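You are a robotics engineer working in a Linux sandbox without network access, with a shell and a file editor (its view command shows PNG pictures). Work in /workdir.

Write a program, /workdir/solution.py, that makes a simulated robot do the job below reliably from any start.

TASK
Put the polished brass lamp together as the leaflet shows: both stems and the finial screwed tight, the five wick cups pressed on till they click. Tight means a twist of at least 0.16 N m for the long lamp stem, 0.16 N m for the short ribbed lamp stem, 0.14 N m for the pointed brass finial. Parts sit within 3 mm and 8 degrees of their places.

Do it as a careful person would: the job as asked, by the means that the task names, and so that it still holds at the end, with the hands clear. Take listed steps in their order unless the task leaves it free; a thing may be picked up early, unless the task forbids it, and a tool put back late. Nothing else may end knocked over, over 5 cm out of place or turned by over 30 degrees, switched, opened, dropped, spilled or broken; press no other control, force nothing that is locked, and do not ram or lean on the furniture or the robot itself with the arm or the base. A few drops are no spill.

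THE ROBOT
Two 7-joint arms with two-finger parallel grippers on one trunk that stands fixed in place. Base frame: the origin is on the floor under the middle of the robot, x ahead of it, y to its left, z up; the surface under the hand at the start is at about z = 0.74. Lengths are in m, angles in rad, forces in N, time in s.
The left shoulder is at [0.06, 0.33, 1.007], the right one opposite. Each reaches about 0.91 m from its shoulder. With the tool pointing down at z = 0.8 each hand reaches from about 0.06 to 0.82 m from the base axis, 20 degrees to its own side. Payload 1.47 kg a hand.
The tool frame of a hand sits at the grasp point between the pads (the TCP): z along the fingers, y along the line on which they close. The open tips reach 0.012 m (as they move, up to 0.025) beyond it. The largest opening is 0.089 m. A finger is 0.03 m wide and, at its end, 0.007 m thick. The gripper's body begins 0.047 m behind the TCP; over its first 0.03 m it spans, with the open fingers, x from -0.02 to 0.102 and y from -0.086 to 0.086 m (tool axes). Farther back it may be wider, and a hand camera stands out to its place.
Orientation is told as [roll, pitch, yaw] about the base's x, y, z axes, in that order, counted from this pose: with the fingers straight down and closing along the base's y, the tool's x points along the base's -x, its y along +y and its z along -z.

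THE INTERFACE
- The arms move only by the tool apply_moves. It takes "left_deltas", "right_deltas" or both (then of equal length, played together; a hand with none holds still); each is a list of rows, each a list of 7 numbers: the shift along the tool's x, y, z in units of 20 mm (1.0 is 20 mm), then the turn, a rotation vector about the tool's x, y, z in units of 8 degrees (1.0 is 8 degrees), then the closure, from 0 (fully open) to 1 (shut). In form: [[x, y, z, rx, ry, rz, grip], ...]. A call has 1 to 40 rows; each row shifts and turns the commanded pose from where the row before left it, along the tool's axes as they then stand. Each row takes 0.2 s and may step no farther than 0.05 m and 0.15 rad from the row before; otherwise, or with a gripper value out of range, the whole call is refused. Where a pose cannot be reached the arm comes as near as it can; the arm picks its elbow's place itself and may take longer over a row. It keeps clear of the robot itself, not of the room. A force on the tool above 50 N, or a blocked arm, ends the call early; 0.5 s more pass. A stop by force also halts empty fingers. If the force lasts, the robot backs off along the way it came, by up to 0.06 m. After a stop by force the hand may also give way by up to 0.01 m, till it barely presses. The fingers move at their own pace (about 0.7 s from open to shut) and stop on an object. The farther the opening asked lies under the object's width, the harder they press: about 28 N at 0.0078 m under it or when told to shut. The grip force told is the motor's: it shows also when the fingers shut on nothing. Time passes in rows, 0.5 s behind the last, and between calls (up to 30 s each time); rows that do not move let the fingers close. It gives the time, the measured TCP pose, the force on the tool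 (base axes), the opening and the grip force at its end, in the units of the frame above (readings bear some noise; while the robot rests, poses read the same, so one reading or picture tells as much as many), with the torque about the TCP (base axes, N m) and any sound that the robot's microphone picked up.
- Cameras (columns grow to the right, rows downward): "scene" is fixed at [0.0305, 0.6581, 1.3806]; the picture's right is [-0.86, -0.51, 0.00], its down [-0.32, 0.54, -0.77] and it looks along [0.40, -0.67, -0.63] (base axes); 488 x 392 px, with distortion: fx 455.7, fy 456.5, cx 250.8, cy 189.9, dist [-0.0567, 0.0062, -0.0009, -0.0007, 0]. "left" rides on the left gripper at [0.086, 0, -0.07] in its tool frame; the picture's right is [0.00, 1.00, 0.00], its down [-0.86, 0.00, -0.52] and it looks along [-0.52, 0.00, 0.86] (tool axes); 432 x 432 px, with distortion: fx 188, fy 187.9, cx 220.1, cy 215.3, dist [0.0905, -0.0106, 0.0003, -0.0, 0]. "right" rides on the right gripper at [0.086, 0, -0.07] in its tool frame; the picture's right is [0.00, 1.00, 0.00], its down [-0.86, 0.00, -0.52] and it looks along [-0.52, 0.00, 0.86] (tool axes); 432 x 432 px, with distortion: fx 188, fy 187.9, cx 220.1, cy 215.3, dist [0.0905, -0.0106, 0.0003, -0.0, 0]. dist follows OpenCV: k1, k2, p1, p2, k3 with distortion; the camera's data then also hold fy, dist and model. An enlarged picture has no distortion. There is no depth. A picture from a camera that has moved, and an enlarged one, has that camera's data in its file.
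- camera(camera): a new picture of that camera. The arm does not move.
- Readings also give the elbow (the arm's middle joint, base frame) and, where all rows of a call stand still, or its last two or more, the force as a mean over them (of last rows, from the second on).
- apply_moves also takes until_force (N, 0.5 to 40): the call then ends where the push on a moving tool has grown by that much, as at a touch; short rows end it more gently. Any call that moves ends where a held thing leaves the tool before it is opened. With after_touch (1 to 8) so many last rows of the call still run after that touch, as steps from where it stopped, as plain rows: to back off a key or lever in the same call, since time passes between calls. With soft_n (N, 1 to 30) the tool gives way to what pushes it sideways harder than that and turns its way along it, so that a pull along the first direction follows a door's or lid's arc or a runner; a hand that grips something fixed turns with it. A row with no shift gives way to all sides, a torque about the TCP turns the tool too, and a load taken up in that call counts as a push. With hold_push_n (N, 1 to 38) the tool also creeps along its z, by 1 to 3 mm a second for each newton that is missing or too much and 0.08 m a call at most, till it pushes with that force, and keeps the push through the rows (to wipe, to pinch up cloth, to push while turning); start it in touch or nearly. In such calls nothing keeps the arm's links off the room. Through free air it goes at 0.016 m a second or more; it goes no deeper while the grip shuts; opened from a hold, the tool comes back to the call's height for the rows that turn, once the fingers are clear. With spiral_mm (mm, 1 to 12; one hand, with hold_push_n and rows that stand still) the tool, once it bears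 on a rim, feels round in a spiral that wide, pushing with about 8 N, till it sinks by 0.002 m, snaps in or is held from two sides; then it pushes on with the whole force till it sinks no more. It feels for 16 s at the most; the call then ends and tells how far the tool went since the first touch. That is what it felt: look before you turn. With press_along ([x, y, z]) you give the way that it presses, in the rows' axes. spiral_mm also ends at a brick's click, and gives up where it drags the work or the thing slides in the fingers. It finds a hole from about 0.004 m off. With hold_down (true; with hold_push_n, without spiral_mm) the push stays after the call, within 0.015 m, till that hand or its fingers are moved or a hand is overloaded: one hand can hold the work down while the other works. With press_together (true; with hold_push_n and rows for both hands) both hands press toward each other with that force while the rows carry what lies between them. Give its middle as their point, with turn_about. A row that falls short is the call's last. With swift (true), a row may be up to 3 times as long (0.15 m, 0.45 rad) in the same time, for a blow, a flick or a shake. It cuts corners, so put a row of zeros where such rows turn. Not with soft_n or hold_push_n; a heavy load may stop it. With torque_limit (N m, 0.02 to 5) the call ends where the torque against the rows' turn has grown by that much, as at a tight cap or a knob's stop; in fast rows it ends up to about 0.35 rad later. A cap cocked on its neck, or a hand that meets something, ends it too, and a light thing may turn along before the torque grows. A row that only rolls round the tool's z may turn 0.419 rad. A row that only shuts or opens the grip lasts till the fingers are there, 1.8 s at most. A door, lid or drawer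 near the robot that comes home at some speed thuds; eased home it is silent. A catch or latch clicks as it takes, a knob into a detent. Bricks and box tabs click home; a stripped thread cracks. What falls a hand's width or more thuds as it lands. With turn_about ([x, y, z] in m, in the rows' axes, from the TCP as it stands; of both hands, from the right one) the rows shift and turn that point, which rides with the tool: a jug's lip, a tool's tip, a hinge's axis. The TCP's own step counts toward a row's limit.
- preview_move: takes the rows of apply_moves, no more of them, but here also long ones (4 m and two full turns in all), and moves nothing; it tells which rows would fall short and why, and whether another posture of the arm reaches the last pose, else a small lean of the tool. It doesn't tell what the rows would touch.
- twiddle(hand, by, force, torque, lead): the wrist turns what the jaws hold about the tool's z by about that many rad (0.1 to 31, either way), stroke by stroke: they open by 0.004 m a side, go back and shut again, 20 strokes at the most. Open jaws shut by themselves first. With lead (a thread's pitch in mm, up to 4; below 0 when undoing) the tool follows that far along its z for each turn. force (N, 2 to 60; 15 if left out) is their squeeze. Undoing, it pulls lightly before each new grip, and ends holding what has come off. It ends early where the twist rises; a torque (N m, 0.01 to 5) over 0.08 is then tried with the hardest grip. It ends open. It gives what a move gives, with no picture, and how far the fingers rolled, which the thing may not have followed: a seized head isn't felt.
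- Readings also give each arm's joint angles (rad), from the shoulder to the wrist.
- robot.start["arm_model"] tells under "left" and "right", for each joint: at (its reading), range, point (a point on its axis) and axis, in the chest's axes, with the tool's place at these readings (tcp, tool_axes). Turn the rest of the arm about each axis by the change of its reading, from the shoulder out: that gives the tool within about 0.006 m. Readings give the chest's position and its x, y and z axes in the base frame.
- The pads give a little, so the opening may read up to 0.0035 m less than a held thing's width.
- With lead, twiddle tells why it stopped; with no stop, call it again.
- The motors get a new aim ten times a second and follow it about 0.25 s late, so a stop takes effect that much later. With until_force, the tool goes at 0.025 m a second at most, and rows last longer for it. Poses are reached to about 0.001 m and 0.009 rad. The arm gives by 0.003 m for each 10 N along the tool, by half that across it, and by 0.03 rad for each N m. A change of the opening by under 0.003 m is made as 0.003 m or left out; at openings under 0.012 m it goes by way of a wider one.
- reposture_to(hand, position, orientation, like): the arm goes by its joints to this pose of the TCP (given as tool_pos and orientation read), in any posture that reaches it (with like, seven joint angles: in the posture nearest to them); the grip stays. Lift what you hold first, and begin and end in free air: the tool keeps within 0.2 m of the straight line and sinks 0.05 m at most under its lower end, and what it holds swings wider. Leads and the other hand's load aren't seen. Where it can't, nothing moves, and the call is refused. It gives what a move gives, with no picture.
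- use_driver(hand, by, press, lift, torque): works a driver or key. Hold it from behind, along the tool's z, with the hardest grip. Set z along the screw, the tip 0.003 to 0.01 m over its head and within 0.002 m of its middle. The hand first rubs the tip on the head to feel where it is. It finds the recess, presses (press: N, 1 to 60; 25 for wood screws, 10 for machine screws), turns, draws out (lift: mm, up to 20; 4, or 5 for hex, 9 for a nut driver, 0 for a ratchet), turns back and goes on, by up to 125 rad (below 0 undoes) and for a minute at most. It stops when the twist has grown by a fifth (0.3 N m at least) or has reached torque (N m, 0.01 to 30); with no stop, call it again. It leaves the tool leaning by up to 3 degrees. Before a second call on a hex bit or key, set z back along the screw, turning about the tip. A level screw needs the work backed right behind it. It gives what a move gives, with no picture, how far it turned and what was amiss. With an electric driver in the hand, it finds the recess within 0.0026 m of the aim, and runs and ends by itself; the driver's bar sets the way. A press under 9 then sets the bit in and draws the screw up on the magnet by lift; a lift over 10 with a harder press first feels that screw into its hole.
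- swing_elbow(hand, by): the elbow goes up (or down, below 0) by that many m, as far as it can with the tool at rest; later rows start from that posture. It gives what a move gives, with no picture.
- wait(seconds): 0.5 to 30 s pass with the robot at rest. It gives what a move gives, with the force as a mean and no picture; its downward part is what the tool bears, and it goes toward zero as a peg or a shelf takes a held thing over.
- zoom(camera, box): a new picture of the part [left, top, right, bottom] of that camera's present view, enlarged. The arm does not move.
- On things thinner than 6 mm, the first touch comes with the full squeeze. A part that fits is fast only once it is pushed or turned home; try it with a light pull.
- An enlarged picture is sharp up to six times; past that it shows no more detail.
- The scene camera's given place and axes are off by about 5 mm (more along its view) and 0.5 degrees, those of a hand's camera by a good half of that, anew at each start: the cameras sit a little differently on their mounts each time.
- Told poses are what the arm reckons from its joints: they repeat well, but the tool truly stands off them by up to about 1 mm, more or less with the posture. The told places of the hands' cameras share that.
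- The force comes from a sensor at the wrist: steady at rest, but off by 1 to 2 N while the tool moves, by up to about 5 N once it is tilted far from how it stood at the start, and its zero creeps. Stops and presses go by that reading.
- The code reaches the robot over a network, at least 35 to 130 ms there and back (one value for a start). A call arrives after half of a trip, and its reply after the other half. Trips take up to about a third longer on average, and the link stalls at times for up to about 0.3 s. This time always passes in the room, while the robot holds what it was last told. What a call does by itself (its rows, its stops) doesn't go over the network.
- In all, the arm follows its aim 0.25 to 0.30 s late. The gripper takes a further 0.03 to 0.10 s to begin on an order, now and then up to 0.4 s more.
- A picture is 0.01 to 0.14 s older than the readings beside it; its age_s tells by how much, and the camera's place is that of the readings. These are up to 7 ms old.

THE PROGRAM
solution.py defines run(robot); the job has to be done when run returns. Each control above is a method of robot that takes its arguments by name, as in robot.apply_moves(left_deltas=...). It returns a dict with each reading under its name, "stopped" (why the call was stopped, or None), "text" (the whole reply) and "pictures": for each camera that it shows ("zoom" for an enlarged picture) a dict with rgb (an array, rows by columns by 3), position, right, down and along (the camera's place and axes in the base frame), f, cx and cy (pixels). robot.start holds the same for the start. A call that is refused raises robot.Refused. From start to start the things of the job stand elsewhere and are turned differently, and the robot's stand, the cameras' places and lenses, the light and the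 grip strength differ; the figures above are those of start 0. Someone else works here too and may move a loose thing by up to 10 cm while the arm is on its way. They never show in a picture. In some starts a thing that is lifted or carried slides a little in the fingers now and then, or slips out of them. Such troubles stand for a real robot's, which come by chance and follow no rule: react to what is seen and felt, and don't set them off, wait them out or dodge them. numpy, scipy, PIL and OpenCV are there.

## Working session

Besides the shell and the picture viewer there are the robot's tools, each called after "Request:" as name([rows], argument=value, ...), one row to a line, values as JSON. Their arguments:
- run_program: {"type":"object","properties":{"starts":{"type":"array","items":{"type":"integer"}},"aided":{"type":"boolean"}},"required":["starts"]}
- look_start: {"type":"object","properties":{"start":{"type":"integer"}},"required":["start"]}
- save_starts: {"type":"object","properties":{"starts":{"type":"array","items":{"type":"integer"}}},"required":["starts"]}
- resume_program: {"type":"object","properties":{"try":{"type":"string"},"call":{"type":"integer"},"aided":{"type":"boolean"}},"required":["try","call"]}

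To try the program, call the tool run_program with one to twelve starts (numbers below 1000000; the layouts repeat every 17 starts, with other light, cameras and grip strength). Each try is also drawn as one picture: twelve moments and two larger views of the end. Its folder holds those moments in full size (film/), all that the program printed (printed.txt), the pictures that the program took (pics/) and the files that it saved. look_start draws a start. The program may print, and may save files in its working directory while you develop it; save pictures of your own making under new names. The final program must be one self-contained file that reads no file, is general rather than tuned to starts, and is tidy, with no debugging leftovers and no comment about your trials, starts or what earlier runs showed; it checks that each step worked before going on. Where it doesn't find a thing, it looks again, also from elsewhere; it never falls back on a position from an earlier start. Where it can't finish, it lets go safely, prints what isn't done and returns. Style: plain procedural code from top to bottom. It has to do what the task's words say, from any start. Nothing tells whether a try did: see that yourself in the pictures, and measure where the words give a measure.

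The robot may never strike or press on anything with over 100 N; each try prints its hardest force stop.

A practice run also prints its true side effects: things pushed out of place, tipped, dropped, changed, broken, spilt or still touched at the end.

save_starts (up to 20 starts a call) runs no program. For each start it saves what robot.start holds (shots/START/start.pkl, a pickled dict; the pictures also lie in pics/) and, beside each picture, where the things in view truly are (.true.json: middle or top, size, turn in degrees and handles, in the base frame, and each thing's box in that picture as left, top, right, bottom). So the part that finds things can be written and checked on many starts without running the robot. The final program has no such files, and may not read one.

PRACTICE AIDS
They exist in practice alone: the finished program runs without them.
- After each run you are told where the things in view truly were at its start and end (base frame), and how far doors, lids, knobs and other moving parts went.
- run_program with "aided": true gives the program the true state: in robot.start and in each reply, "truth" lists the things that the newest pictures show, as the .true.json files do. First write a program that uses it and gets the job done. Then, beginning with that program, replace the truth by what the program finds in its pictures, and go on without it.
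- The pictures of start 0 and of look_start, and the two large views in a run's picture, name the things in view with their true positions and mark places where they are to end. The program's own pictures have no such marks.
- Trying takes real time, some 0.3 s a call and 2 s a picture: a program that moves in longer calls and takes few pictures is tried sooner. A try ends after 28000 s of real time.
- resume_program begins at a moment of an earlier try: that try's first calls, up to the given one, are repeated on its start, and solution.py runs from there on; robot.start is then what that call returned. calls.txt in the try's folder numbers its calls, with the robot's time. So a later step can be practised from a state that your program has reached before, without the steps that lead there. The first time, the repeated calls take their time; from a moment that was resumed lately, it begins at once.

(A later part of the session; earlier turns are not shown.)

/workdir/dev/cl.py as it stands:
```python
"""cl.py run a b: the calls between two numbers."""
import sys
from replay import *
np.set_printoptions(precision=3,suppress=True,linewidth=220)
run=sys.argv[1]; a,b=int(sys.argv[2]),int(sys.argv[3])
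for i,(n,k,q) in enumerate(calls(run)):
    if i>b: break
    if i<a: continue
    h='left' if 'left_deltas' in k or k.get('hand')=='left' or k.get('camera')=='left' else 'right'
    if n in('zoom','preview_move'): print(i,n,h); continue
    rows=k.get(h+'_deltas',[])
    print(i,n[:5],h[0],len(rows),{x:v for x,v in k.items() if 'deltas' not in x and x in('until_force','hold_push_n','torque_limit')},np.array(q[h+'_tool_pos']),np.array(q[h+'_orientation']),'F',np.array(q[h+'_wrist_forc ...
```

```bash
cd /workdir/dev; python3 cl.py 019_start110 962 972 | cut -c1-200; echo; python3 cl.py 019_start115 262 274 | cut -c1-200
```

```text
962 apply r 1 {} [ 0.379 -0.19   0.788] [-0.004  0.    -1.829] F [ 0.2 -0.5 -0.2] T [0.08 0.04 0.01] w 0.034  
963 zoom right
964 apply r 3 {} [ 0.38  -0.189  0.808] [ 0.003  0.007 -1.834] F [ 0.2 -0.2 -0.9] T [0.03 0.   0.  ] w 0.034  
965 apply r 4 {} [ 0.379 -0.19   0.879] [-0.002  0.002 -1.833] F [ 0.1 -0.5 -0.8] T [0.07 0.01 0.01] w 0.034  
966 preview_move right
967 apply r 8 {} [ 0.379 -0.189  1.098] [-0.003 -0.002 -1.832] F [ 0.3 -0.4 -0.9] T [0.07 0.03 0.01] w 0.034  
968 apply r 9 {} [0.471 0.049 1.098] [-0.004 -0.003 -2.356] F [ 0.3 -0.5 -0.6] T [0.09 0.03 0.01] w 0.034  
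969 apply r 4 {} [0.47  0.048 1.008] [ 0.     0.    -2.356] F [-0.3 -0.6 -0.5] T [ 0.1  -0.06  0.03] w 0.034  
970 apply r 1 {} [0.471 0.048 1.009] [ 0.     0.002 -2.356] F [ 0.2 -0.5 -0.2] T [0.09 0.01 0.01] w 0.0 stopped in row 1 (right hand): the held thing left the tool; the commanded pose is now the measu
971 apply r 1 {} [0.471 0.048 1.009] [ 0.     0.002 -2.358] F [ 0.4 -0.5 -0.3] T [0.09 0.05 0.01] w 0.0468  
972 preview_move right

262 apply r 1 {} [ 0.243 -0.103  0.87 ] [0.002 0.002 1.   ] F [ 0.8 -0.6  0.2] T [0.11 0.14 0.02] w 0.0418  
263 apply r 1 {} [ 0.243 -0.103  0.87 ] [0.002 0.002 1.002] F [ 1.  -0.6  0.3] T [0.11 0.16 0.01] w 0.0418  
264 zoom right
265 apply r 2 {'until_force': 6} [ 0.242 -0.105  0.814] [0.002 0.002 0.985] F [ 0.4 -0.3  0.1] T [0.07 0.07 0.01] w 0.0418  
266 apply r 1 {'until_force': 6} [ 0.243 -0.105  0.779] [-0.004 -0.009  0.993] F [ 0.7 -0.7  0.4] T [0.12 0.11 0.02] w 0.0418  
267 apply r 1 {} [ 0.242 -0.104  0.779] [-0.006 -0.009  0.993] F [ 0.6 -1.1  0.2] T [0.17 0.1  0.02] w 0.0418  
268 apply r 1 {} [ 0.242 -0.105  0.78 ] [-0.006 -0.009  0.993] F [ 0.3 -0.7  0. ] T [0.12 0.05 0.02] w 0.0418  
269 apply r 1 {} [ 0.242 -0.105  0.78 ] [-0.006 -0.009  0.993] F [ 0.3 -0.4  0.2] T [0.13 0.04 0.02] w 0.0273  
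270 apply r 1 {} [ 0.242 -0.105  0.78 ] [-0.006 -0.009  0.993] F [ 0.3 -0.1  0.2] T [0.1  0.08 0.01] w 0.0273  
271 zoom right
272 apply r 3 {} [ 0.243 -0.104  0.805] [-0.002 -0.003  0.993] F [ 1.1 -0.7  2.7] T [0.11 0.14 0.01] w 0.0003  
273 apply r 1 {} [ 0.244 -0.104  0.805] [ 0.    -0.003  0.993] F [-0.5 -0.5  0.3] T [0.1  0.01 0.03] w 0.04  
274 preview_move right
```

```bash
cd /workdir/dev; wc -l s*.py dev_tail.py; cat s7_lamp.py
```

```text
   188 s1_base.py
   221 s2_see.py
   209 s3_find.py
   402 s4_move.py
   194 s5_look.py
   355 s6_work.py
   476 s7_lamp.py
    28 slide.py
    59 dev_tail.py
  2132 total
# ---------------------------------------------------------------- putting parts on the lamp

STEPS = ["dish", "bead", "long", "ring", "bead", "short", "cup", "cup", "cup", "cup", "cup", "bowl", "finial"]
# The height of the highest seat of each kind above the base of the foot.
SEATS = {"dish": 0.046, "bead": 0.18, "long": 0.086, "ring": 0.156, "short": 0.2, "cup": 0.172, "bowl": 0.244,
         "finial": 0.266}
SCREWED = ("long", "short", "finial")
PITCH = 0.0015
THREAD_LENGTH = 0.006
# The angle through which a part is sure to run freely on its thread.
FREE_RUN = 3.1 * 2 * np.pi
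TWIST = 0.24


def open_seats(kind):
    """Where a part of this kind goes next, in the lamp's axes, and how far the stud or peg stands above that."""
    if kind == "cup":
        pegs = [PEG_RADIUS * heading(k * FIFTH) + SEATS["cup"] * UP for k in range(5)]
        return [peg for peg in pegs if all(norm(peg - part.p) > 0.01 for part in state.mounted)], 0.008
    seat = SEATS[kind] if kind != "bead" or any(part.kind == "ring" for part in state.mounted) else 0.066
    return [seat * UP], max(corners_of(part)[:, 2].max() for part in state.mounted) - seat


def mounting_poses(held, near_yaw):
    """Pairs of a seat and the tool pose that holds the part just above its stud or peg, the handiest first."""
    seats, stud = open_seats(held.kind)
    frames = [resting_frame(held, yaw) for yaw in near_yaw + np.arange(24) * np.pi / 12]
    if held.kind == "bowl":
        frames = [state.lamp.R @ rot(UP * (k + 0.5) * FIFTH) for k in range(5)]
    options = []
    for seat in seats:
        for R in frames:
            pose = pose_for(held, state.lamp.p + state.lamp.R @ seat + stud * UP, R)
            cost = 0.2 * abs(wrap(split_frame(pose[1])[0] - near_yaw))
            if held.kind == "cup":
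                cost += 3 * (1 - pose[1][:, 0] @ state.lamp.R @ seat / PEG_RADIUS)
            if held.kind == "ring":
                cost += 2 * abs(wrap(np.arctan2(R[1, 0], R[0, 0]) - np.pi, FIFTH))
            options.append((cost, seat, pose))
    return [option[1:] for option in sorted(options, key=lambda option: option[0])]


def plan_mount(hand, joints, start, held, tree):
    """Ways to carry the part to a seat on the lamp."""
    loaded, opened = gripper_skin(held.width, held), gripper_skin(held.width + 0.012)
    stud, tries = open_seats(held.kind)[1], 0
    for seat, pose in mounting_poses(held, split_frame(start[1])[0]):
        seated = raised(pose, -stud)
        if held.kind == "cup" and min(room_at(at, opened, tree) for at in (seated, raised(pose, 0.02))) < 0.008:
            continue
        for hover in (0.04, 0.015):
            if not within_reach(hand, raised(pose, hover)):
                continue
            tries += 1
            if tries > 30:
                return
            found = route(hand, joints, start, raised(pose, hover), loaded, tree, low=True)
            if found and follows(hand, found[1], line(raised(pose, hover), seated)[1:], tree) is not None:
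                yield Record(seat=seat, legs=found[0], seated=seated)
                break


def fetch(kind):
    """Takes a part of this kind from above with a hand that can bring it to the lamp; tells which hand."""
    for _ in range(4):
        freshen()
        things = [thing for thing in state.loose if thing.kind == kind]
        if not things:
            raise Retry(f"the {kind} is missing")
        things.sort(key=lambda thing: norm(thing.p - state.lamp.p))
        tree, unable = obstacles(), set()
        for thing in [thing for thing in things if is_upright(thing)]:
            grasps, others = clear_grasps(thing, top_grasps(thing)), obstacles(thing)
            for hand in hands_for(thing):
                yaw = split_frame(pose_of(hand)[1])[0]
                grasps.sort(key=lambda grasp: grasp.cost + 0.2 * abs(wrap(split_frame(grasp.pose[1])[0] - yaw)))
                for grasp in grasps[:8] if hand not in unable else []:
                    joints = plan_pick(hand, thing, grasp, tree)
                    if joints is None or abs(joints[6]) > TURNING_LIMIT:
                        continue
                    held = copy_of(in_tool(grasp.pose, thing), width=grasp.width)
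                    if not next(plan_mount(hand, joints, backed_off(grasp.pose, BACK_OFF), held, others), None):
                        unable.add(hand)
                        break
                    if pick(hand, thing, grasp):
                        return hand
        if not any(shift(thing, [hand for hand in HANDS if hand not in unable]) for thing in things):
            raise Retry(f"no grip on the {kind} was found", things[0].p)
    raise Retry(f"the {kind} could not be brought within reach")


def roll(hand, angle, step, lead=0.0, **options):
    """Turns the tool about its own z, following a thread of this lead. Tells whether it stopped, and the angle made."""
    count = int(abs(angle) / step) + 1
    row = [0, 0, lead * angle / (2 * np.pi) / count / 0.02, 0, 0, angle / count / np.radians(8), state.closure[hand]]
    winding, yaw = winding_of(hand), split_frame(pose_of(hand)[1])[0]
    stopped = drive(hand, [[float(value) for value in row]] * count, **options)
    made = winding - winding_of(hand)
    return stopped, made + wrap(yaw - split_frame(pose_of(hand)[1])[0] - made)


def room_to_turn(hand):
    return 0.92 * (winding_of(hand) + TURNING_LIMIT)


def wind_back(hand):
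    roll(hand, min(0.92 * (winding_of(hand) - TURNING_LIMIT), 0), 0.41)


def refit_lamp(hand):
    """The lamp slides and turns a little on the felt while parts are put on."""
    pause(hand, 1)
    locate_lamp([close_up(hand, state.lamp, 0.03)], 0.04)


def relocate_lamp(hand):
    """Looks for the lamp in a wide view past the part in the hand."""
    view = panorama(hand)
    hide(view, in_world(hand, state.held[hand]))
    return locate_lamp([view], 0.13)


def aim_at_seat(hand, seat):
    """Looks at the part and the lamp; tells the tool pose in which the part sits on the seat."""
    pause(hand, 1)
    held = look_at_load(hand)
    if not locate_lamp([close_up(hand, state.lamp, 0.012)]):
        if not relocate_lamp(hand):
            raise Retry("the lamp is not where it was", state.lamp.p)
        return None
    R = resting_frame(held, split_frame(pose_of(hand)[1])[0])
    if held.kind == "bowl":
        R = rot(UP * wrap(yaw_of(state.lamp) + FIFTH / 2 - np.arctan2(R[1, 0], R[0, 0]), FIFTH)) @ R
    if norm(held.R[:, 2] + UP) < 0.025:
        R = tool_frame(split_frame(R @ held.R.T)[0]) @ held.R
    return pose_for(held, state.lamp.p + state.lamp.R @ seat, R)


def height_over(hand, seated):
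    return pose_of(hand)[0][2] - seated[0][2]


def lower_onto(hand, seated):
    """Lowers the part over its stud or peg, feeling for the hole if it lands on the end. Tells whether it is down."""
    kind = state.held[hand].kind
    stud = open_seats(kind)[1]
    enough = stud + 0.008 if kind in SCREWED else 0.0035 if kind == "cup" else 0.009
    above = raised(seated, stud + 0.005)
    if not glide(hand, above, until_force=5):
        settle(hand, above)
        glide(hand, raised(seated, -0.006), step=0.003, until_force=5)
    note('lowered', mm(height_over(hand, seated)), 'of', stud * 1e3, mm(pose_of(hand)[0] - seated[0])[:2], reading(hand, 'wrist_force'))
    if enough < height_over(hand, seated) < stud + 0.005 and not clicked():
        pause(hand, 2, hold_push_n=9, spiral_mm=5)
        note('spiral', mm(height_over(hand, seated)), mm(pose_of(hand)[0] - seated[0])[:2], state.reading['stopped'], [k for k in state.reading['text'].split('\n') if 'spiral' in k or 'touch' in k])
        glide(hand, (np.append(pose_of(hand)[0][:2], seated[0][2] - 0.006), seated[1]), step=0.003, until_force=5)
        note('lowered again', mm(height_over(hand, seated)), reading(hand, 'wrist_force'))
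    return height_over(hand, seated) <= enough + 0.0015 or clicked()


def lift_off(hand, height):
    """Raises a part that did not go on; a screwed one is also turned back."""
    kind = state.held[hand].kind
    for _ in range(4):
        p, R = pose_of(hand)
        blocked = glide(hand, (np.append(p[:2], height), R), step=0.003, until_force=8)
        if kind in SCREWED:
            wind_back(hand)
        if not blocked:
            return
    raise Stuck(f"the {kind} sticks on the lamp")


def twist_on(hand):
    pause(hand, 2)
    return float(reading(hand, "ft_torque")[2])


def holds_fast(hand, idle):
    """Tries the part in the fingers with a light pull."""
    return bear(hand, idle, -3.0, 0.0028)


def start_thread(hand, idle):
    """Gives a part that sits on its stud a first turn. Tells the angle made, or None if the thread did not catch."""
    p, R = pose_of(hand)
    angle = room_to_turn(hand)
    pivot = in_world(hand, state.held[hand]).p * [1, 1, 0]
    poses = [(pivot + rot(-UP * a) @ (p - pivot) - UP * (PITCH * a / (2 * np.pi) + min(a, 0.5) * 0.002), rot(-UP * a) @ R)
             for a in np.linspace(0, angle, int(angle / 0.145) + 2)]
    stopped = drive(hand, rows_along(hand, poses), torque_limit=0.15)
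    note('first stroke', angle, stopped, reading(hand, 'wrist_force'), reading(hand, 'ft_torque'), 'idle', idle)
    z = pose_of(hand)[0][2]
    caught = holds_fast(hand, idle)
    note('pull', caught, mm(pose_of(hand)[0][2] - z), reading(hand, 'wrist_force'))
    return angle if caught else None


def grip_anew(hand, kind, axis, turned):
    """Lets go of a screwed part, turns back and grips it again. Tells the force and the twist read without touch."""
    set_opening(hand, TOP_GRIP[kind][1] + 0.011)
    wind_back(hand)
    thread = max(THREAD_LENGTH - PITCH * turned / (2 * np.pi), 0)
    height = state.lamp.p[2] + SEATS[kind] + thread + TOP_GRIP[kind][0] + tip_reach(TOP_GRIP[kind][1])
    settle(hand, (np.append(axis, height), tool_frame(split_frame(pose_of(hand)[1])[0])), 0.0007)
    zero, idle = twist_on(hand), force_on(hand)
    set_opening(hand, 0)
    if abs(opening_of(hand) + 0.001 - TOP_GRIP[kind][1]) > 0.004:
        let_go(hand, 0.1, TOP_GRIP[kind][1])
        raise Retry(f"the {kind} is not on its stud", state.lamp.p)
    return idle, zero


def screw_in(hand, idle):
    """Screws a part on till it is tight; tells whether the thread caught.

    For the last turn the hand presses down, so that the foot doesn't turn along on the felt.
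    """
    kind = state.held[hand].kind
    turned = start_thread(hand, idle)
    if turned is None:
        return False
    state.held[hand], stopped, twists = None, False, []
    while turned < 2 * np.pi * THREAD_LENGTH / PITCH + 12:
        idle, zero = grip_anew(hand, kind, pose_of(hand)[0][:2], turned)
        if not stopped and turned < FREE_RUN - 1:
            stopped, made = roll(hand, min(room_to_turn(hand), FREE_RUN - turned), 0.41, PITCH, torque_limit=0.15)
            turned += made
            note('stroke', stopped, turned / 2 / np.pi, reading(hand, 'wrist_force'), reading(hand, 'ft_torque'), 'zero', zero, opening_of(hand), winding_of(hand))
            continue
        twist = 0.0
        for _ in range(12):
            bear(hand, idle, 11, 0.003)
            if abs(twist) < 0.06:
                turned += roll(hand, room_to_turn(hand), 0.1, PITCH, torque_limit=0.11)[1]
            else:
                turned += roll(hand, np.clip((TWIST + 0.03 - twist) / 1.6, 0.05, 0.16), 0.05)[1]
            twist = twist_on(hand) - zero
            note('twist', twist, turned / 2 / np.pi, reading(hand, 'wrist_force') - idle, winding_of(hand))
            twists.append(twist)
            if twist > TWIST or sum(other > 0.8 * TWIST for other in twists) > 4:
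                state.lamp.p[:2] = pose_of(hand)[0][:2]
                if turned < 0.6 * FREE_RUN:
                    raise Stuck(f"the {kind} jams on its thread")
                return True
            if room_to_turn(hand) < 0.4:
                break
    raise Stuck(f"the {kind} does not get tight")


def clicked():
    return "snap" in state.sounds or "click" in state.sounds


def press_on(hand):
    """Lets go of a cup on its peg and presses on its rim till it clicks."""
    over_rim = OUTLINES["cup"][-1][0] / 1000 - TOP_GRIP["cup"][0]
    rim = raised(pose_of(hand), over_rim)
    let_go(hand, over_rim + 0.008)
    if not clicked():
        set_opening(hand, 0.027)
        settle(hand, raised(rim, 0.008), 0.001)
        idle = force_on(hand)
        if glide(hand, raised(rim, -0.009), step=0.002, until_force=4):
            note('rim', mm(pose_of(hand)[0] - rim[0]), clicked())
            bear(hand, idle, 43, 0.012, clicked)
            note('press', mm(pose_of(hand)[0] - rim[0]), force_on(hand) - idle, state.sounds, opening_of(hand))
        # The first way up is partly spent on the give of the arm.
        for _ in range(2):
            glide(hand, raised(rim, 0.012), step=0.01)
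    if not clicked():
        raise Retry("the cup did not click", rim[0])


def grip_on_seat(hand, held, seat, height):
    """Feels for a part that has left the fingers. Tells whether it is on its seat; it is then held there."""
    frame = tool_frame(split_frame(pose_of(hand)[1])[0])
    state.held[hand] = None
    set_opening(hand, held.width + 0.016)
    glide(hand, (np.append(pose_of(hand)[0][:2], height), frame), step=0.01)
    refit_lamp(hand)
    seated = pose_for(held, state.lamp.p + state.lamp.R @ seat, frame @ held.R)
    above = raised(seated, height - seated[0][2])
    if not glide(hand, above, until_force=4):
        settle(hand, above, 0.001)
        glide(hand, raised(seated, 0.002), until_force=4)
    set_opening(hand, 0)
    note('on seat', held.kind, mm(height_over(hand, seated)), opening_of(hand), held.width)
    if abs(opening_of(hand) - held.width) < 0.004 and height_over(hand, seated) < 0.009:
        state.held[hand] = held
        return True
    let_go(hand, height - pose_of(hand)[0][2], held.width)
    return False


def fasten(hand, seat, seated):
    """Lowers the part onto its seat and makes it fast there, or else lifts it off again. Tells whether it is on."""
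    held, height, idle = state.held[hand], pose_of(hand)[0][2], force_on(hand)
    state.sounds = ""
    try:
        done = lower_onto(hand, seated)
        if done and held.kind in SCREWED:
            done = screw_in(hand, idle)
        elif done and held.kind == "cup":
            press_on(hand)
    except Retry as error:
        note('MISHAP', str(error))
        if not grip_on_seat(hand, held, seat, height):
            raise
        done = screw_in(hand, idle) if held.kind in SCREWED else held.kind != "cup" or holds_fast(hand, idle)
    if not done:
        lift_off(hand, height)
    return done


def put_on(hand):
    """Carries the part in the hand to its seat and fixes it there."""
    kind, width = state.held[hand].kind, state.held[hand].width
    # After a miss, the aim is moved to either side along the way in which the fingers don't centre the part.
    asides = [0.0, 0.0, 0.0016, -0.0016]
    for _ in range(7):
        plans = plan_mount(hand, reading(hand, "joint angles"), pose_of(hand), state.held[hand], obstacles())
        plan = next((plan for plan in plans if previewed(hand, preview_poses(hand, plan.legs, [plan.seated]))), None)
        if plan is None:
            raise Retry(f"no way to the lamp was found for the {kind}")
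        go(hand, plan.legs)
        if kind in SCREWED:
            wind_back(hand)
        seated = aim_at_seat(hand, plan.seat)
        if seated is None or norm((seated[0] - pose_of(hand)[0])[:2]) > 0.012:
            continue
        seated = seated[0] + asides.pop(0) * seated[1][:, 0], seated[1]
        part = in_tool((state.lamp.p, state.lamp.R), copy_of(state.held[hand], R=seated[1] @ state.held[hand].R))
        done = fasten(hand, plan.seat, seated)
        note('PUT', kind, done)
        if done:
            add_to_lamp(kind, plan.seat, yaw_of(part))
            top = corners_of(state.lamp)[:, 2].max() if kind != "cup" else seated[0][2] + 0.026
            let_go(hand, top + 0.042 - pose_of(hand)[0][2], width)
            refit_lamp(hand)
            return
        if not asides:
            break
    raise Retry(f"the {kind} did not go on")


def add_to_lamp(kind, seat, yaw):
    if kind == "ring":
        state.lamp.R = rot(UP * yaw) @ state.lamp.R
    state.mounted.append(new_thing(kind, seat, rot(UP * yaw * (kind == "bowl"))))
    shape = make_shape([piece @ part.R.T + part.p for part in state.mounted for piece in part.shape.pieces],
                       np.vstack([part.shape.skin @ part.R.T + part.p for part in state.mounted]))
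    state.lamp = copy_of(state.lamp, shape=shape)


# ---------------------------------------------------------------- the job

def persist(action, attempts=8):
    """Carries out an action; after a mishap, frees the hands, looks again and tries anew."""
    trouble = None
    for _ in range(attempts):
        try:
            if trouble:
                free_hands()
                search(trouble.place)
            return action()
        except Retry as error:
            print("Trying again:", error)
            note('RETRY', str(error))
            trouble = error
    raise Stuck(str(trouble))


def free_hands():
    for hand in HANDS:
        held = state.held[hand]
        if held:
            if norm((pose_of(hand)[0] - state.lamp.p)[:2]) < LAMP_ZONE:
                glide(hand, raised(pose_of(hand), 0.03), until_force=8)
                relocate_lamp(hand)
            tilts = (0.0, LYING_TILT.get(held.kind, 0.0))[bool(norm(held.R[:, 2] + UP) > 1.25):]
            for sidesteps in (2, 1, 0):
                if any(set_down(hand, tilt, free_spots(in_world(hand, held), not tilt)) for tilt in tilts):
                    break
                if not sidesteps or not sidestep(hand):
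                    raise Stuck(f"no place was found to set the {held.kind} down")


def give_up(hand):
    """Lowers what is still in the hand until it rests on something, and lets go of it."""
    p, R = pose_of(hand)
    try:
        if state.held[hand]:
            glide(hand, (np.append(p[:2], state.table_height), R), step=0.004, until_force=3)
        if state.closure[hand] == 1:
            let_go(hand, 0.1)
        park(hand)
    except Retry as error:
        print(f"The {hand} hand is not parked:", error)


def needs_shifting(thing):
    if not is_upright(thing):
        return True
    if thing.kind in ("cup", "bowl", "finial", "short") and norm((thing.p - state.lamp.p)[:2]) < LAMP_ZONE:
        return True
    return not any(within_reach(hand, grasp.pose) and within_reach(hand, backed_off(grasp.pose, BACK_OFF))
                   for grasp in clear_grasps(thing, top_grasps(thing)) for hand in HANDS)


def lay_out():
    """Stands up a part that lies, or clears one out of the lamp's way while that is still low. Tells whether it did."""
    freshen()
    things = sorted(filter(needs_shifting, state.loose), key=lambda thing: norm(middle_of(thing) - state.lamp.p))
    return any(shift(thing) for thing in things)


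def find_all():
    if missing():
        raise Retry("not all parts were found: " + ", ".join(missing()))


def mount(kind):
    put_on(fetch(kind))


def inspect():
    """Looks the finished lamp over from three sides."""
    views = views_around(HANDS[state.parked["left"]], state.lamp.p, 0.3, 3)
    if not views or not locate_lamp(views, 0.13):
        raise Stuck("the finished lamp could not be seen")
    parts = [copy_of(part, p=state.lamp.p + state.lamp.R @ part.p, R=state.lamp.R @ part.R) for part in state.mounted]
    note('inspect', len(views), [(part.kind, absence(part, views)) for part in parts])
    lacking = [part.kind for part in parts if absence(part, views) > 0.2]
    if lacking:
        raise Stuck("not in its place: " + ", ".join(lacking))


def assemble():
    for _ in range(16):
        if not persist(lay_out):
            break
    for kind in STEPS:
        persist(lambda: mount(kind))
    persist(inspect)


def set_up(robot):
    state.robot, state.reading = robot, dict(robot.start)
    state.arms = {hand: read_arm(hand) for hand in HANDS}
    for hand in HANDS:
        state.arms[hand].parked = parked_links(hand)
    state.mount, state.casts = {hand: np.zeros(6) for hand in HANDS}, {hand: [] for hand in HANDS}
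    state.closure, state.held = {hand: 0.0 for hand in HANDS}, {hand: None for hand in HANDS}
    state.parked = {hand: False for hand in HANDS}
    state.shapes, state.loose, state.mounted, state.puzzles, state.lamp = SHAPES, [], [], [], None
    state.surveyed, state.warned, state.sounds, state.table_height = False, False, "", TABLE_HEIGHT
    set_ground(np.full(MAP_SIZE, TABLE_HEIGHT), np.zeros(MAP_SIZE))


def run(robot):
    set_up(robot)
    try:
        for hand in HANDS:
            p, R = pose_of(hand)
            glide(hand, (np.append(p[:2], max(p[2], 1.06)), R))
        persist(first_survey)
        persist(find_all, 3)
        assemble()
        print("The lamp is put together.")
    except Stuck as error:
        print(f"Not finished: {error}. Still to be put on:", ", ".join(STEPS[max(len(state.mounted) - 1, 0):]) or "nothing")
        with suppress(Retry, Stuck):
            free_hands()
    for hand in sorted(HANDS, key=lambda hand: state.parked[hand]):
        give_up(hand)
```

```bash
cd /workdir/dev; cat s5_look.py; cat dev_tail.py; cat build.sh
```

```text
# ---------------------------------------------------------------- looking

# Places of the left hand from which to survey the table: x, y, z, yaw, lean. The right hand mirrors them.
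STATIONS = [(0.32, 0.31, 1.04, 0.5, 0.0), (0.31, 0.09, 1.04, 0.0, 0.0), (0.54, 0.12, 1.05, 0.2, 0.0),
            (0.47, 0.14, 1.04, np.pi, 0.0), (0.5, 0.32, 1.05, -np.pi / 2, -0.3)]


def zoom(hand, box):
    return state.robot.zoom(camera=hand, box=[float(edge) for edge in box])["pictures"]["zoom"]


def panorama(hand):
    """A sharp, wide view of all that the hand's camera sees beside the fingers."""
    size = state.robot.start["pictures"][hand]["rgb"].shape[1] / 3
    tiles = [zoom(hand, np.array([i, j, i + 1, j + 1]) * size) for j in range(2) for i in range(3)]
    picture = stitch(tiles, 560.0)
    cast = None if state.surveyed else colour_cast(picture["rgb"])
    if cast is not None:
        state.casts[hand].append(cast)
    return make_view(hand, picture, opening_of(hand))


def close_up(hand, thing, margin):
    """An enlarged view of a thing and a margin around it."""
    camera = state.robot.start["pictures"][hand]
    p, R = pose_of(hand)
    seen = ((corners_of(thing) - p) @ R - CAMERA_PLACE) @ CAMERA_AXES.T
    flat = seen[:, :2] / np.maximum(seen[:, 2:], 0.02)
    flat *= 1 + camera["dist"][0] * np.minimum((flat ** 2).sum(1), 2)[:, None]
    pixels, size = flat * camera["f"] + [camera["cx"], camera["cy"]], camera["rgb"].shape[1]
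    half = np.clip(np.ptp(pixels, axis=0).max() / 2 + margin * camera["f"] / seen[:, 2].mean(), size / 12, size / 2)
    centre = np.clip((pixels.min(0) + pixels.max(0)) / 2, half, size - half)
    view = make_view(hand, zoom(hand, [*(centre - half), *(centre + half)]), opening_of(hand))
    if state.held[hand] and thing.kind != state.held[hand].kind:
        hide(view, in_world(hand, state.held[hand]))
    return view


def hide(view, thing):
    view.hidden |= cover(view, [thing], 0.008)
    view.label[view.hidden] = UNKNOWN


def in_world(hand, held):
    p, R = pose_of(hand)
    return copy_of(held, p=p + R @ held.p, R=R @ held.R)


def in_tool(pose, thing):
    return copy_of(thing, p=(thing.p - pose[0]) @ pose[1], R=pose[1].T @ thing.R)


def absence(thing, views):
    """The share of a thing's silhouette, without its outermost millimetre, that shows background.

    Dark pixels tell nothing, as the brass mirrors the black fingers.
    """
    bare, whole = 0, 0
    for view in views:
        mask, corner = draw(view, thing)[:2]
        size = 2 * int(min(0.001 * view.f / project(view, middle_of(thing))[1], 9) + 0.5) + 1
        inner = cv2.erode(mask, cv2.getStructuringElement(cv2.MORPH_ELLIPSE, (size, size))) > 0
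        inner &= ~window(view.hidden, mask, corner) & ~window(view.dark, mask, corner)
        bare += (window(view.label, mask, corner)[inner] == BACKGROUND).sum()
        whole += inner.sum()
    return bare / whole if whole > 50 else 0.0


def survey_views(hand):
    take_turn(hand)
    for x, y, z, yaw, lean in STATIONS:
        goals = [(np.array([x, SIDE[hand] * y, z + more]), tool_frame(SIDE[hand] * (yaw + aside), lean))
                 for more in (0, 0.06) for aside in (0, 0.4, -0.4)]
        if travel(hand, goals) is not None:
            pause(hand, 1)
            yield panorama(hand)


def views_around(hand, place, height, count):
    """Wide views of a place from several sides."""
    take_turn(hand)
    views, yaw = [], split_frame(pose_of(hand)[1])[0]
    way = -np.sign(winding_of(hand)) or 1
    for k in range(count):
        goals = [(np.append(place[:2], state.table_height + height + more) - back * heading(angle), tool_frame(angle))
                 for more, back in ((0, 0.02), (0.07, 0.05), (0, 0.13), (0.16, 0.02))
                 for angle in yaw + way * k * 2 * np.pi / max(count, 3) + np.array([0, 0.5, -0.5])]
        if travel(hand, goals) is not None:
            pause(hand, 1)
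            views.append(panorama(hand))
    return views


def still_needed():
    mounted = [part.kind for part in state.mounted]
    return {kind: count - mounted.count(kind) for kind, count in COUNTS.items() if count > mounted.count(kind)}


def missing():
    loose = [thing.kind for thing in state.loose] + [held.kind for held in state.held.values() if held]
    return [kind for kind, count in still_needed().items() if loose.count(kind) < count]


def keep_best(things):
    """No more parts of a kind than there can be; the earlier ones in the list are preferred."""
    return [thing for kind, count in still_needed().items() for thing in [t for t in things if t.kind == kind][:count]]


def first_survey():
    """Finds the ground and the parts, and on the way how the cameras sit on their mounts."""
    views = [view for hand in HANDS for view in survey_views(hand)]
    map_ground(views)
    plain = find_things(views, [], ["foot", "dish", "bowl", "cup", "bead"], 0.003)
    plain = [thing for thing in plain if thing.level and thing.match > 0.7]
    if len(plain) < 2:
        raise Stuck("the parts were not found")
    calibrate(plain, views)
    map_ground(views)
    things = sorted(find_things(views, [], list(COUNTS), 0.001), key=lambda thing: -thing.match)
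    state.loose = keep_best(things)
    middle = np.mean([thing.p for thing in state.loose], axis=0)
    for hand in HANDS[::-1]:
        views += views_around(hand, np.array([middle[0], middle[1] + SIDE[hand] * 0.08]), 0.18, 3)
    for _ in range(2):
        state.loose = [settle_level(fit(thing, views, FREE, 0.0015, 0.004), views, 0.0015) for thing in state.loose]
        calibrate([thing for thing in state.loose if thing.match > 0.7], views)
    state.loose = [settle_level(fit(thing, views, FREE, reach=0.003), views, 0.0006) for thing in state.loose]
    state.loose = [thing for thing in state.loose if thing.match > 0.6]
    take_stock(views)
    state.surveyed = True


def locate_lamp(views, radius=0.0):
    """Refits the lamp as it now stands, searching within the radius if it isn't where it was."""
    lamp = state.lamp
    turns = (0, -0.25, 0.25, 0.5) if any(part.kind == "ring" for part in state.mounted) else (0,)
    shifts = [np.array([x, y, 0]) for x in np.arange(-3, 4) * 0.035 for y in np.arange(-3, 4) * 0.035]
    for shift in sorted([shift for shift in shifts if norm(shift) <= radius], key=norm):
        best = fit(copy_of(lamp, p=lamp.p + shift), views, [0.03, 0.03] + LEVEL[2:], 0.0003, 0.02 if radius else 0.006)
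        if best.match < 0.8 and absence(best, views) < 0.2:
            turned = [copy_of(best, R=rot(UP * turn * FIFTH) @ best.R) for turn in turns]
            best = max([best] + [fit(guess, views, LEVEL, 0.0003, 0.01) for guess in turned], key=lambda t: t.seen)
        best.R = rot(UP * wrap(yaw_of(best) - yaw_of(lamp), FIFTH)) @ lamp.R
        best = fit(best, views, LEVEL, 0.0003, 0.002)
        note('lamp', mm(best.p - lamp.p)[:2], 'yaw', yaw_of(best) - yaw_of(lamp), 'm', best.match, best.seen, 'abs', absence(best, views), err(best))
        if best.match > 0.55 and best.seen > 0.1 and absence(best, views) < 0.08:
            state.lamp = copy_of(best, p=np.append(best.p[:2], lamp.p[2]), R=rot(UP * yaw_of(best)), sightings=[])
            return True
    return False


def take_stock(views):
    """Brings the list of loose parts up to date with what the views show."""
    if not views:
        return
    if state.lamp:
        locate_lamp(views, 0.13 if absence(state.lamp, views) > 0.1 else 0.01)
    kept = [thing for thing in state.loose if absence(thing, views) < 0.2]
    found = find_things(views, kept + [state.lamp] * bool(state.lamp), list(still_needed()), 0.001)
    seen = [thing for thing in kept if any(in_sight(view, middle_of(thing)) for view in views)]
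    unseen = [thing for thing in kept if all(thing is not other for other in seen)]
    # Where there are too many of a kind, one of them has been mistaken.
    kinds = [thing.kind for thing in seen + found]
    state.puzzles += [middle_of(thing) for thing in found + seen if kinds.count(thing.kind) > still_needed()[thing.kind]]
    state.loose = [copy_of(thing, sightings=[]) for thing in keep_best(seen + found + unseen)]
    for foot in [thing for thing in state.loose if thing.kind == "foot" and thing.level]:
        state.loose = [thing for thing in state.loose if thing is not foot]
        state.lamp, state.mounted = foot, [new_thing("foot", np.zeros(3), np.eye(3))]
    note('stock', [(t.kind, middle_of(t), round(np.degrees(tilt_of(t))), t.level, t.match) for t in (found if len(kept) < 14 else state.loose)], 'missing', missing())


def look_afresh(place, height, count):
    """Forgets what was thought to be at the place, and takes stock around it."""
    hand = HANDS[bool(place[1] < 0)]
    if abs(place[1]) < 0.1 and not all(state.parked.values()):
        hand = HANDS[state.parked["left"]]
    views = views_around(hand, place, height, count) or views_around(HANDS[hand == "left"], place, height, count)
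    if views:
        state.loose = [thing for thing in state.loose if norm((middle_of(thing) - place)[:2]) > 0.015]
        take_stock(views)


def search(place):
    """Looks again around the place, then all over the table and at brass that is still not accounted for."""
    if not state.surveyed:
        return
    if place is not None:
        look_afresh(place, 0.24, 2)
    for hand in sorted(HANDS, key=lambda hand: state.parked[hand]):
        if missing():
            take_stock(list(survey_views(hand)))
            for spot in state.puzzles[:4]:
                if missing():
                    look_afresh(spot, 0.17, 3)


# ---- development shim
import pickle as _pk, time as _time, traceback as _tb, gzip as _gz
np.set_printoptions(precision=3, suppress=True, linewidth=250)
_LOG = open('dev.txt', 'w')
_NAMES = {'wide drip dish':'dish','brass bead':'bead','five-armed lamp ring':'ring','five-lipped oil bowl':'bowl','long lamp stem':'long','short ribbed lamp stem':'short','small wick cup':'cup','pointed brass finial':'finial','brass lamp foot':'foot'}
def _fmt(a):
    if isinstance(a, (float, np.floating)): return '%.3g' % round(a, 3) if abs(a) < 100 else '%.0f' % a
    if isinstance(a, np.ndarray): return '[' + ' '.join(_fmt(float(x)) for x in a.ravel()) + ']'
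    if isinstance(a, (list, tuple)): return '(' + ', '.join(map(_fmt, a)) + ')'
    if isinstance(a, dict): return '{' + ', '.join('%s:%s' % (k, _fmt(v)) for k, v in a.items()) + '}'
    return str(a)
def mm(a): return np.round(np.asarray(a) * 1e3, 1)
def note(*a):
    print('%d/%d' % (getattr(state, 'reading', {}).get('clock', 0), _N[0]), *map(_fmt, a), file=_LOG, flush=True)
_N, _T = [0], [[]]
def err(thing):
    ts = [t for t in _T[0] if _NAMES.get(t['name']) == thing.kind]
    if not ts: return ''
    m = thing.p + thing.R @ SHAPES[thing.kind].middle
    t = min(ts, key=lambda t: norm(m - t['centre']))
    return 'ERR%s t%d/%d' % (_fmt(mm(m - t['centre'])), round(np.degrees(tilt_of(thing))), t.get('tilt', -1))
def snap(tag):
    d = {k: v for k, v in vars(state).items() if k not in ('robot', 'shapes', 'ground', 'wide_ground')}
    strip = lambda t: t and Record(**{**vars(t), 'sightings': [], 'shape': None if t.shape is state.shapes[t.kind] else t.shape})
    d['loose'] = [strip(t) for t in state.loose]; d['mounted'] = [strip(t) for t in state.mounted]; d['lamp'] = strip(state.lamp)
    d['held'] = {h: strip(t) for h, t in state.held.items()}
    d['reading'] = {k: v for k, v in state.reading.items() if k != 'pictures'}
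    d['floor'] = state.floor.astype(np.float32); d['bank'] = state.bank.astype(np.float32)
    _pk.dump(d, _gz.open('snap_%04d_%s.gz' % (_N[0], tag), 'wb', 1))
def _snapping(name):
    inner = globals()[name]
    def outer(*a, **k):
        snap(name); return inner(*a, **k)
    globals()[name] = outer
for _name in ('lay_out', 'mount', 'search'): _snapping(_name)
class _Spy:
    def __init__(s, robot): s._r = robot; s.start = robot.start; s.Refused = robot.Refused; s._f = open('calls.pkl', 'wb'); _pk.dump(('start', {}, dict(robot.start)), s._f)
    def __getattr__(s, name):
        def f(**kw):
            _N[0] += 1
            try: r = getattr(s._r, name)(**kw)
            except s.Refused as e:
                _N[0] -= 1; note('REFUSED', name, str(e)[:200]); raise
            q = dict(r)
            if q.get('truth'): _T[0] = q['truth']
            if q.get('pictures'): q['pictures'] = {k: {**p, 'rgb': cv2.imencode('.png', p['rgb'])[1]} for k, p in q['pictures'].items()}
            _pk.dump((name, kw, q), s._f); s._f.flush()
            snd = [v for k, v in r.items() if 'sound' in k or 'microphone' in k or 'hear' in k]
            if snd and snd[0]: note('SOUND', snd)
            return r
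        return f
_run = run
def run(robot):
    t0 = _time.time()
    try: _run(_Spy(robot))
    except Exception: note(_tb.format_exc()); raise
#!/bin/bash
cd /workdir/dev; cat s1_base.py s2_see.py s3_find.py s4_move.py s5_look.py s6_work.py s7_lamp.py dev_tail.py > ../solution.py; python3 -m py_compile ../solution.py && wc -l ../solution.py
```

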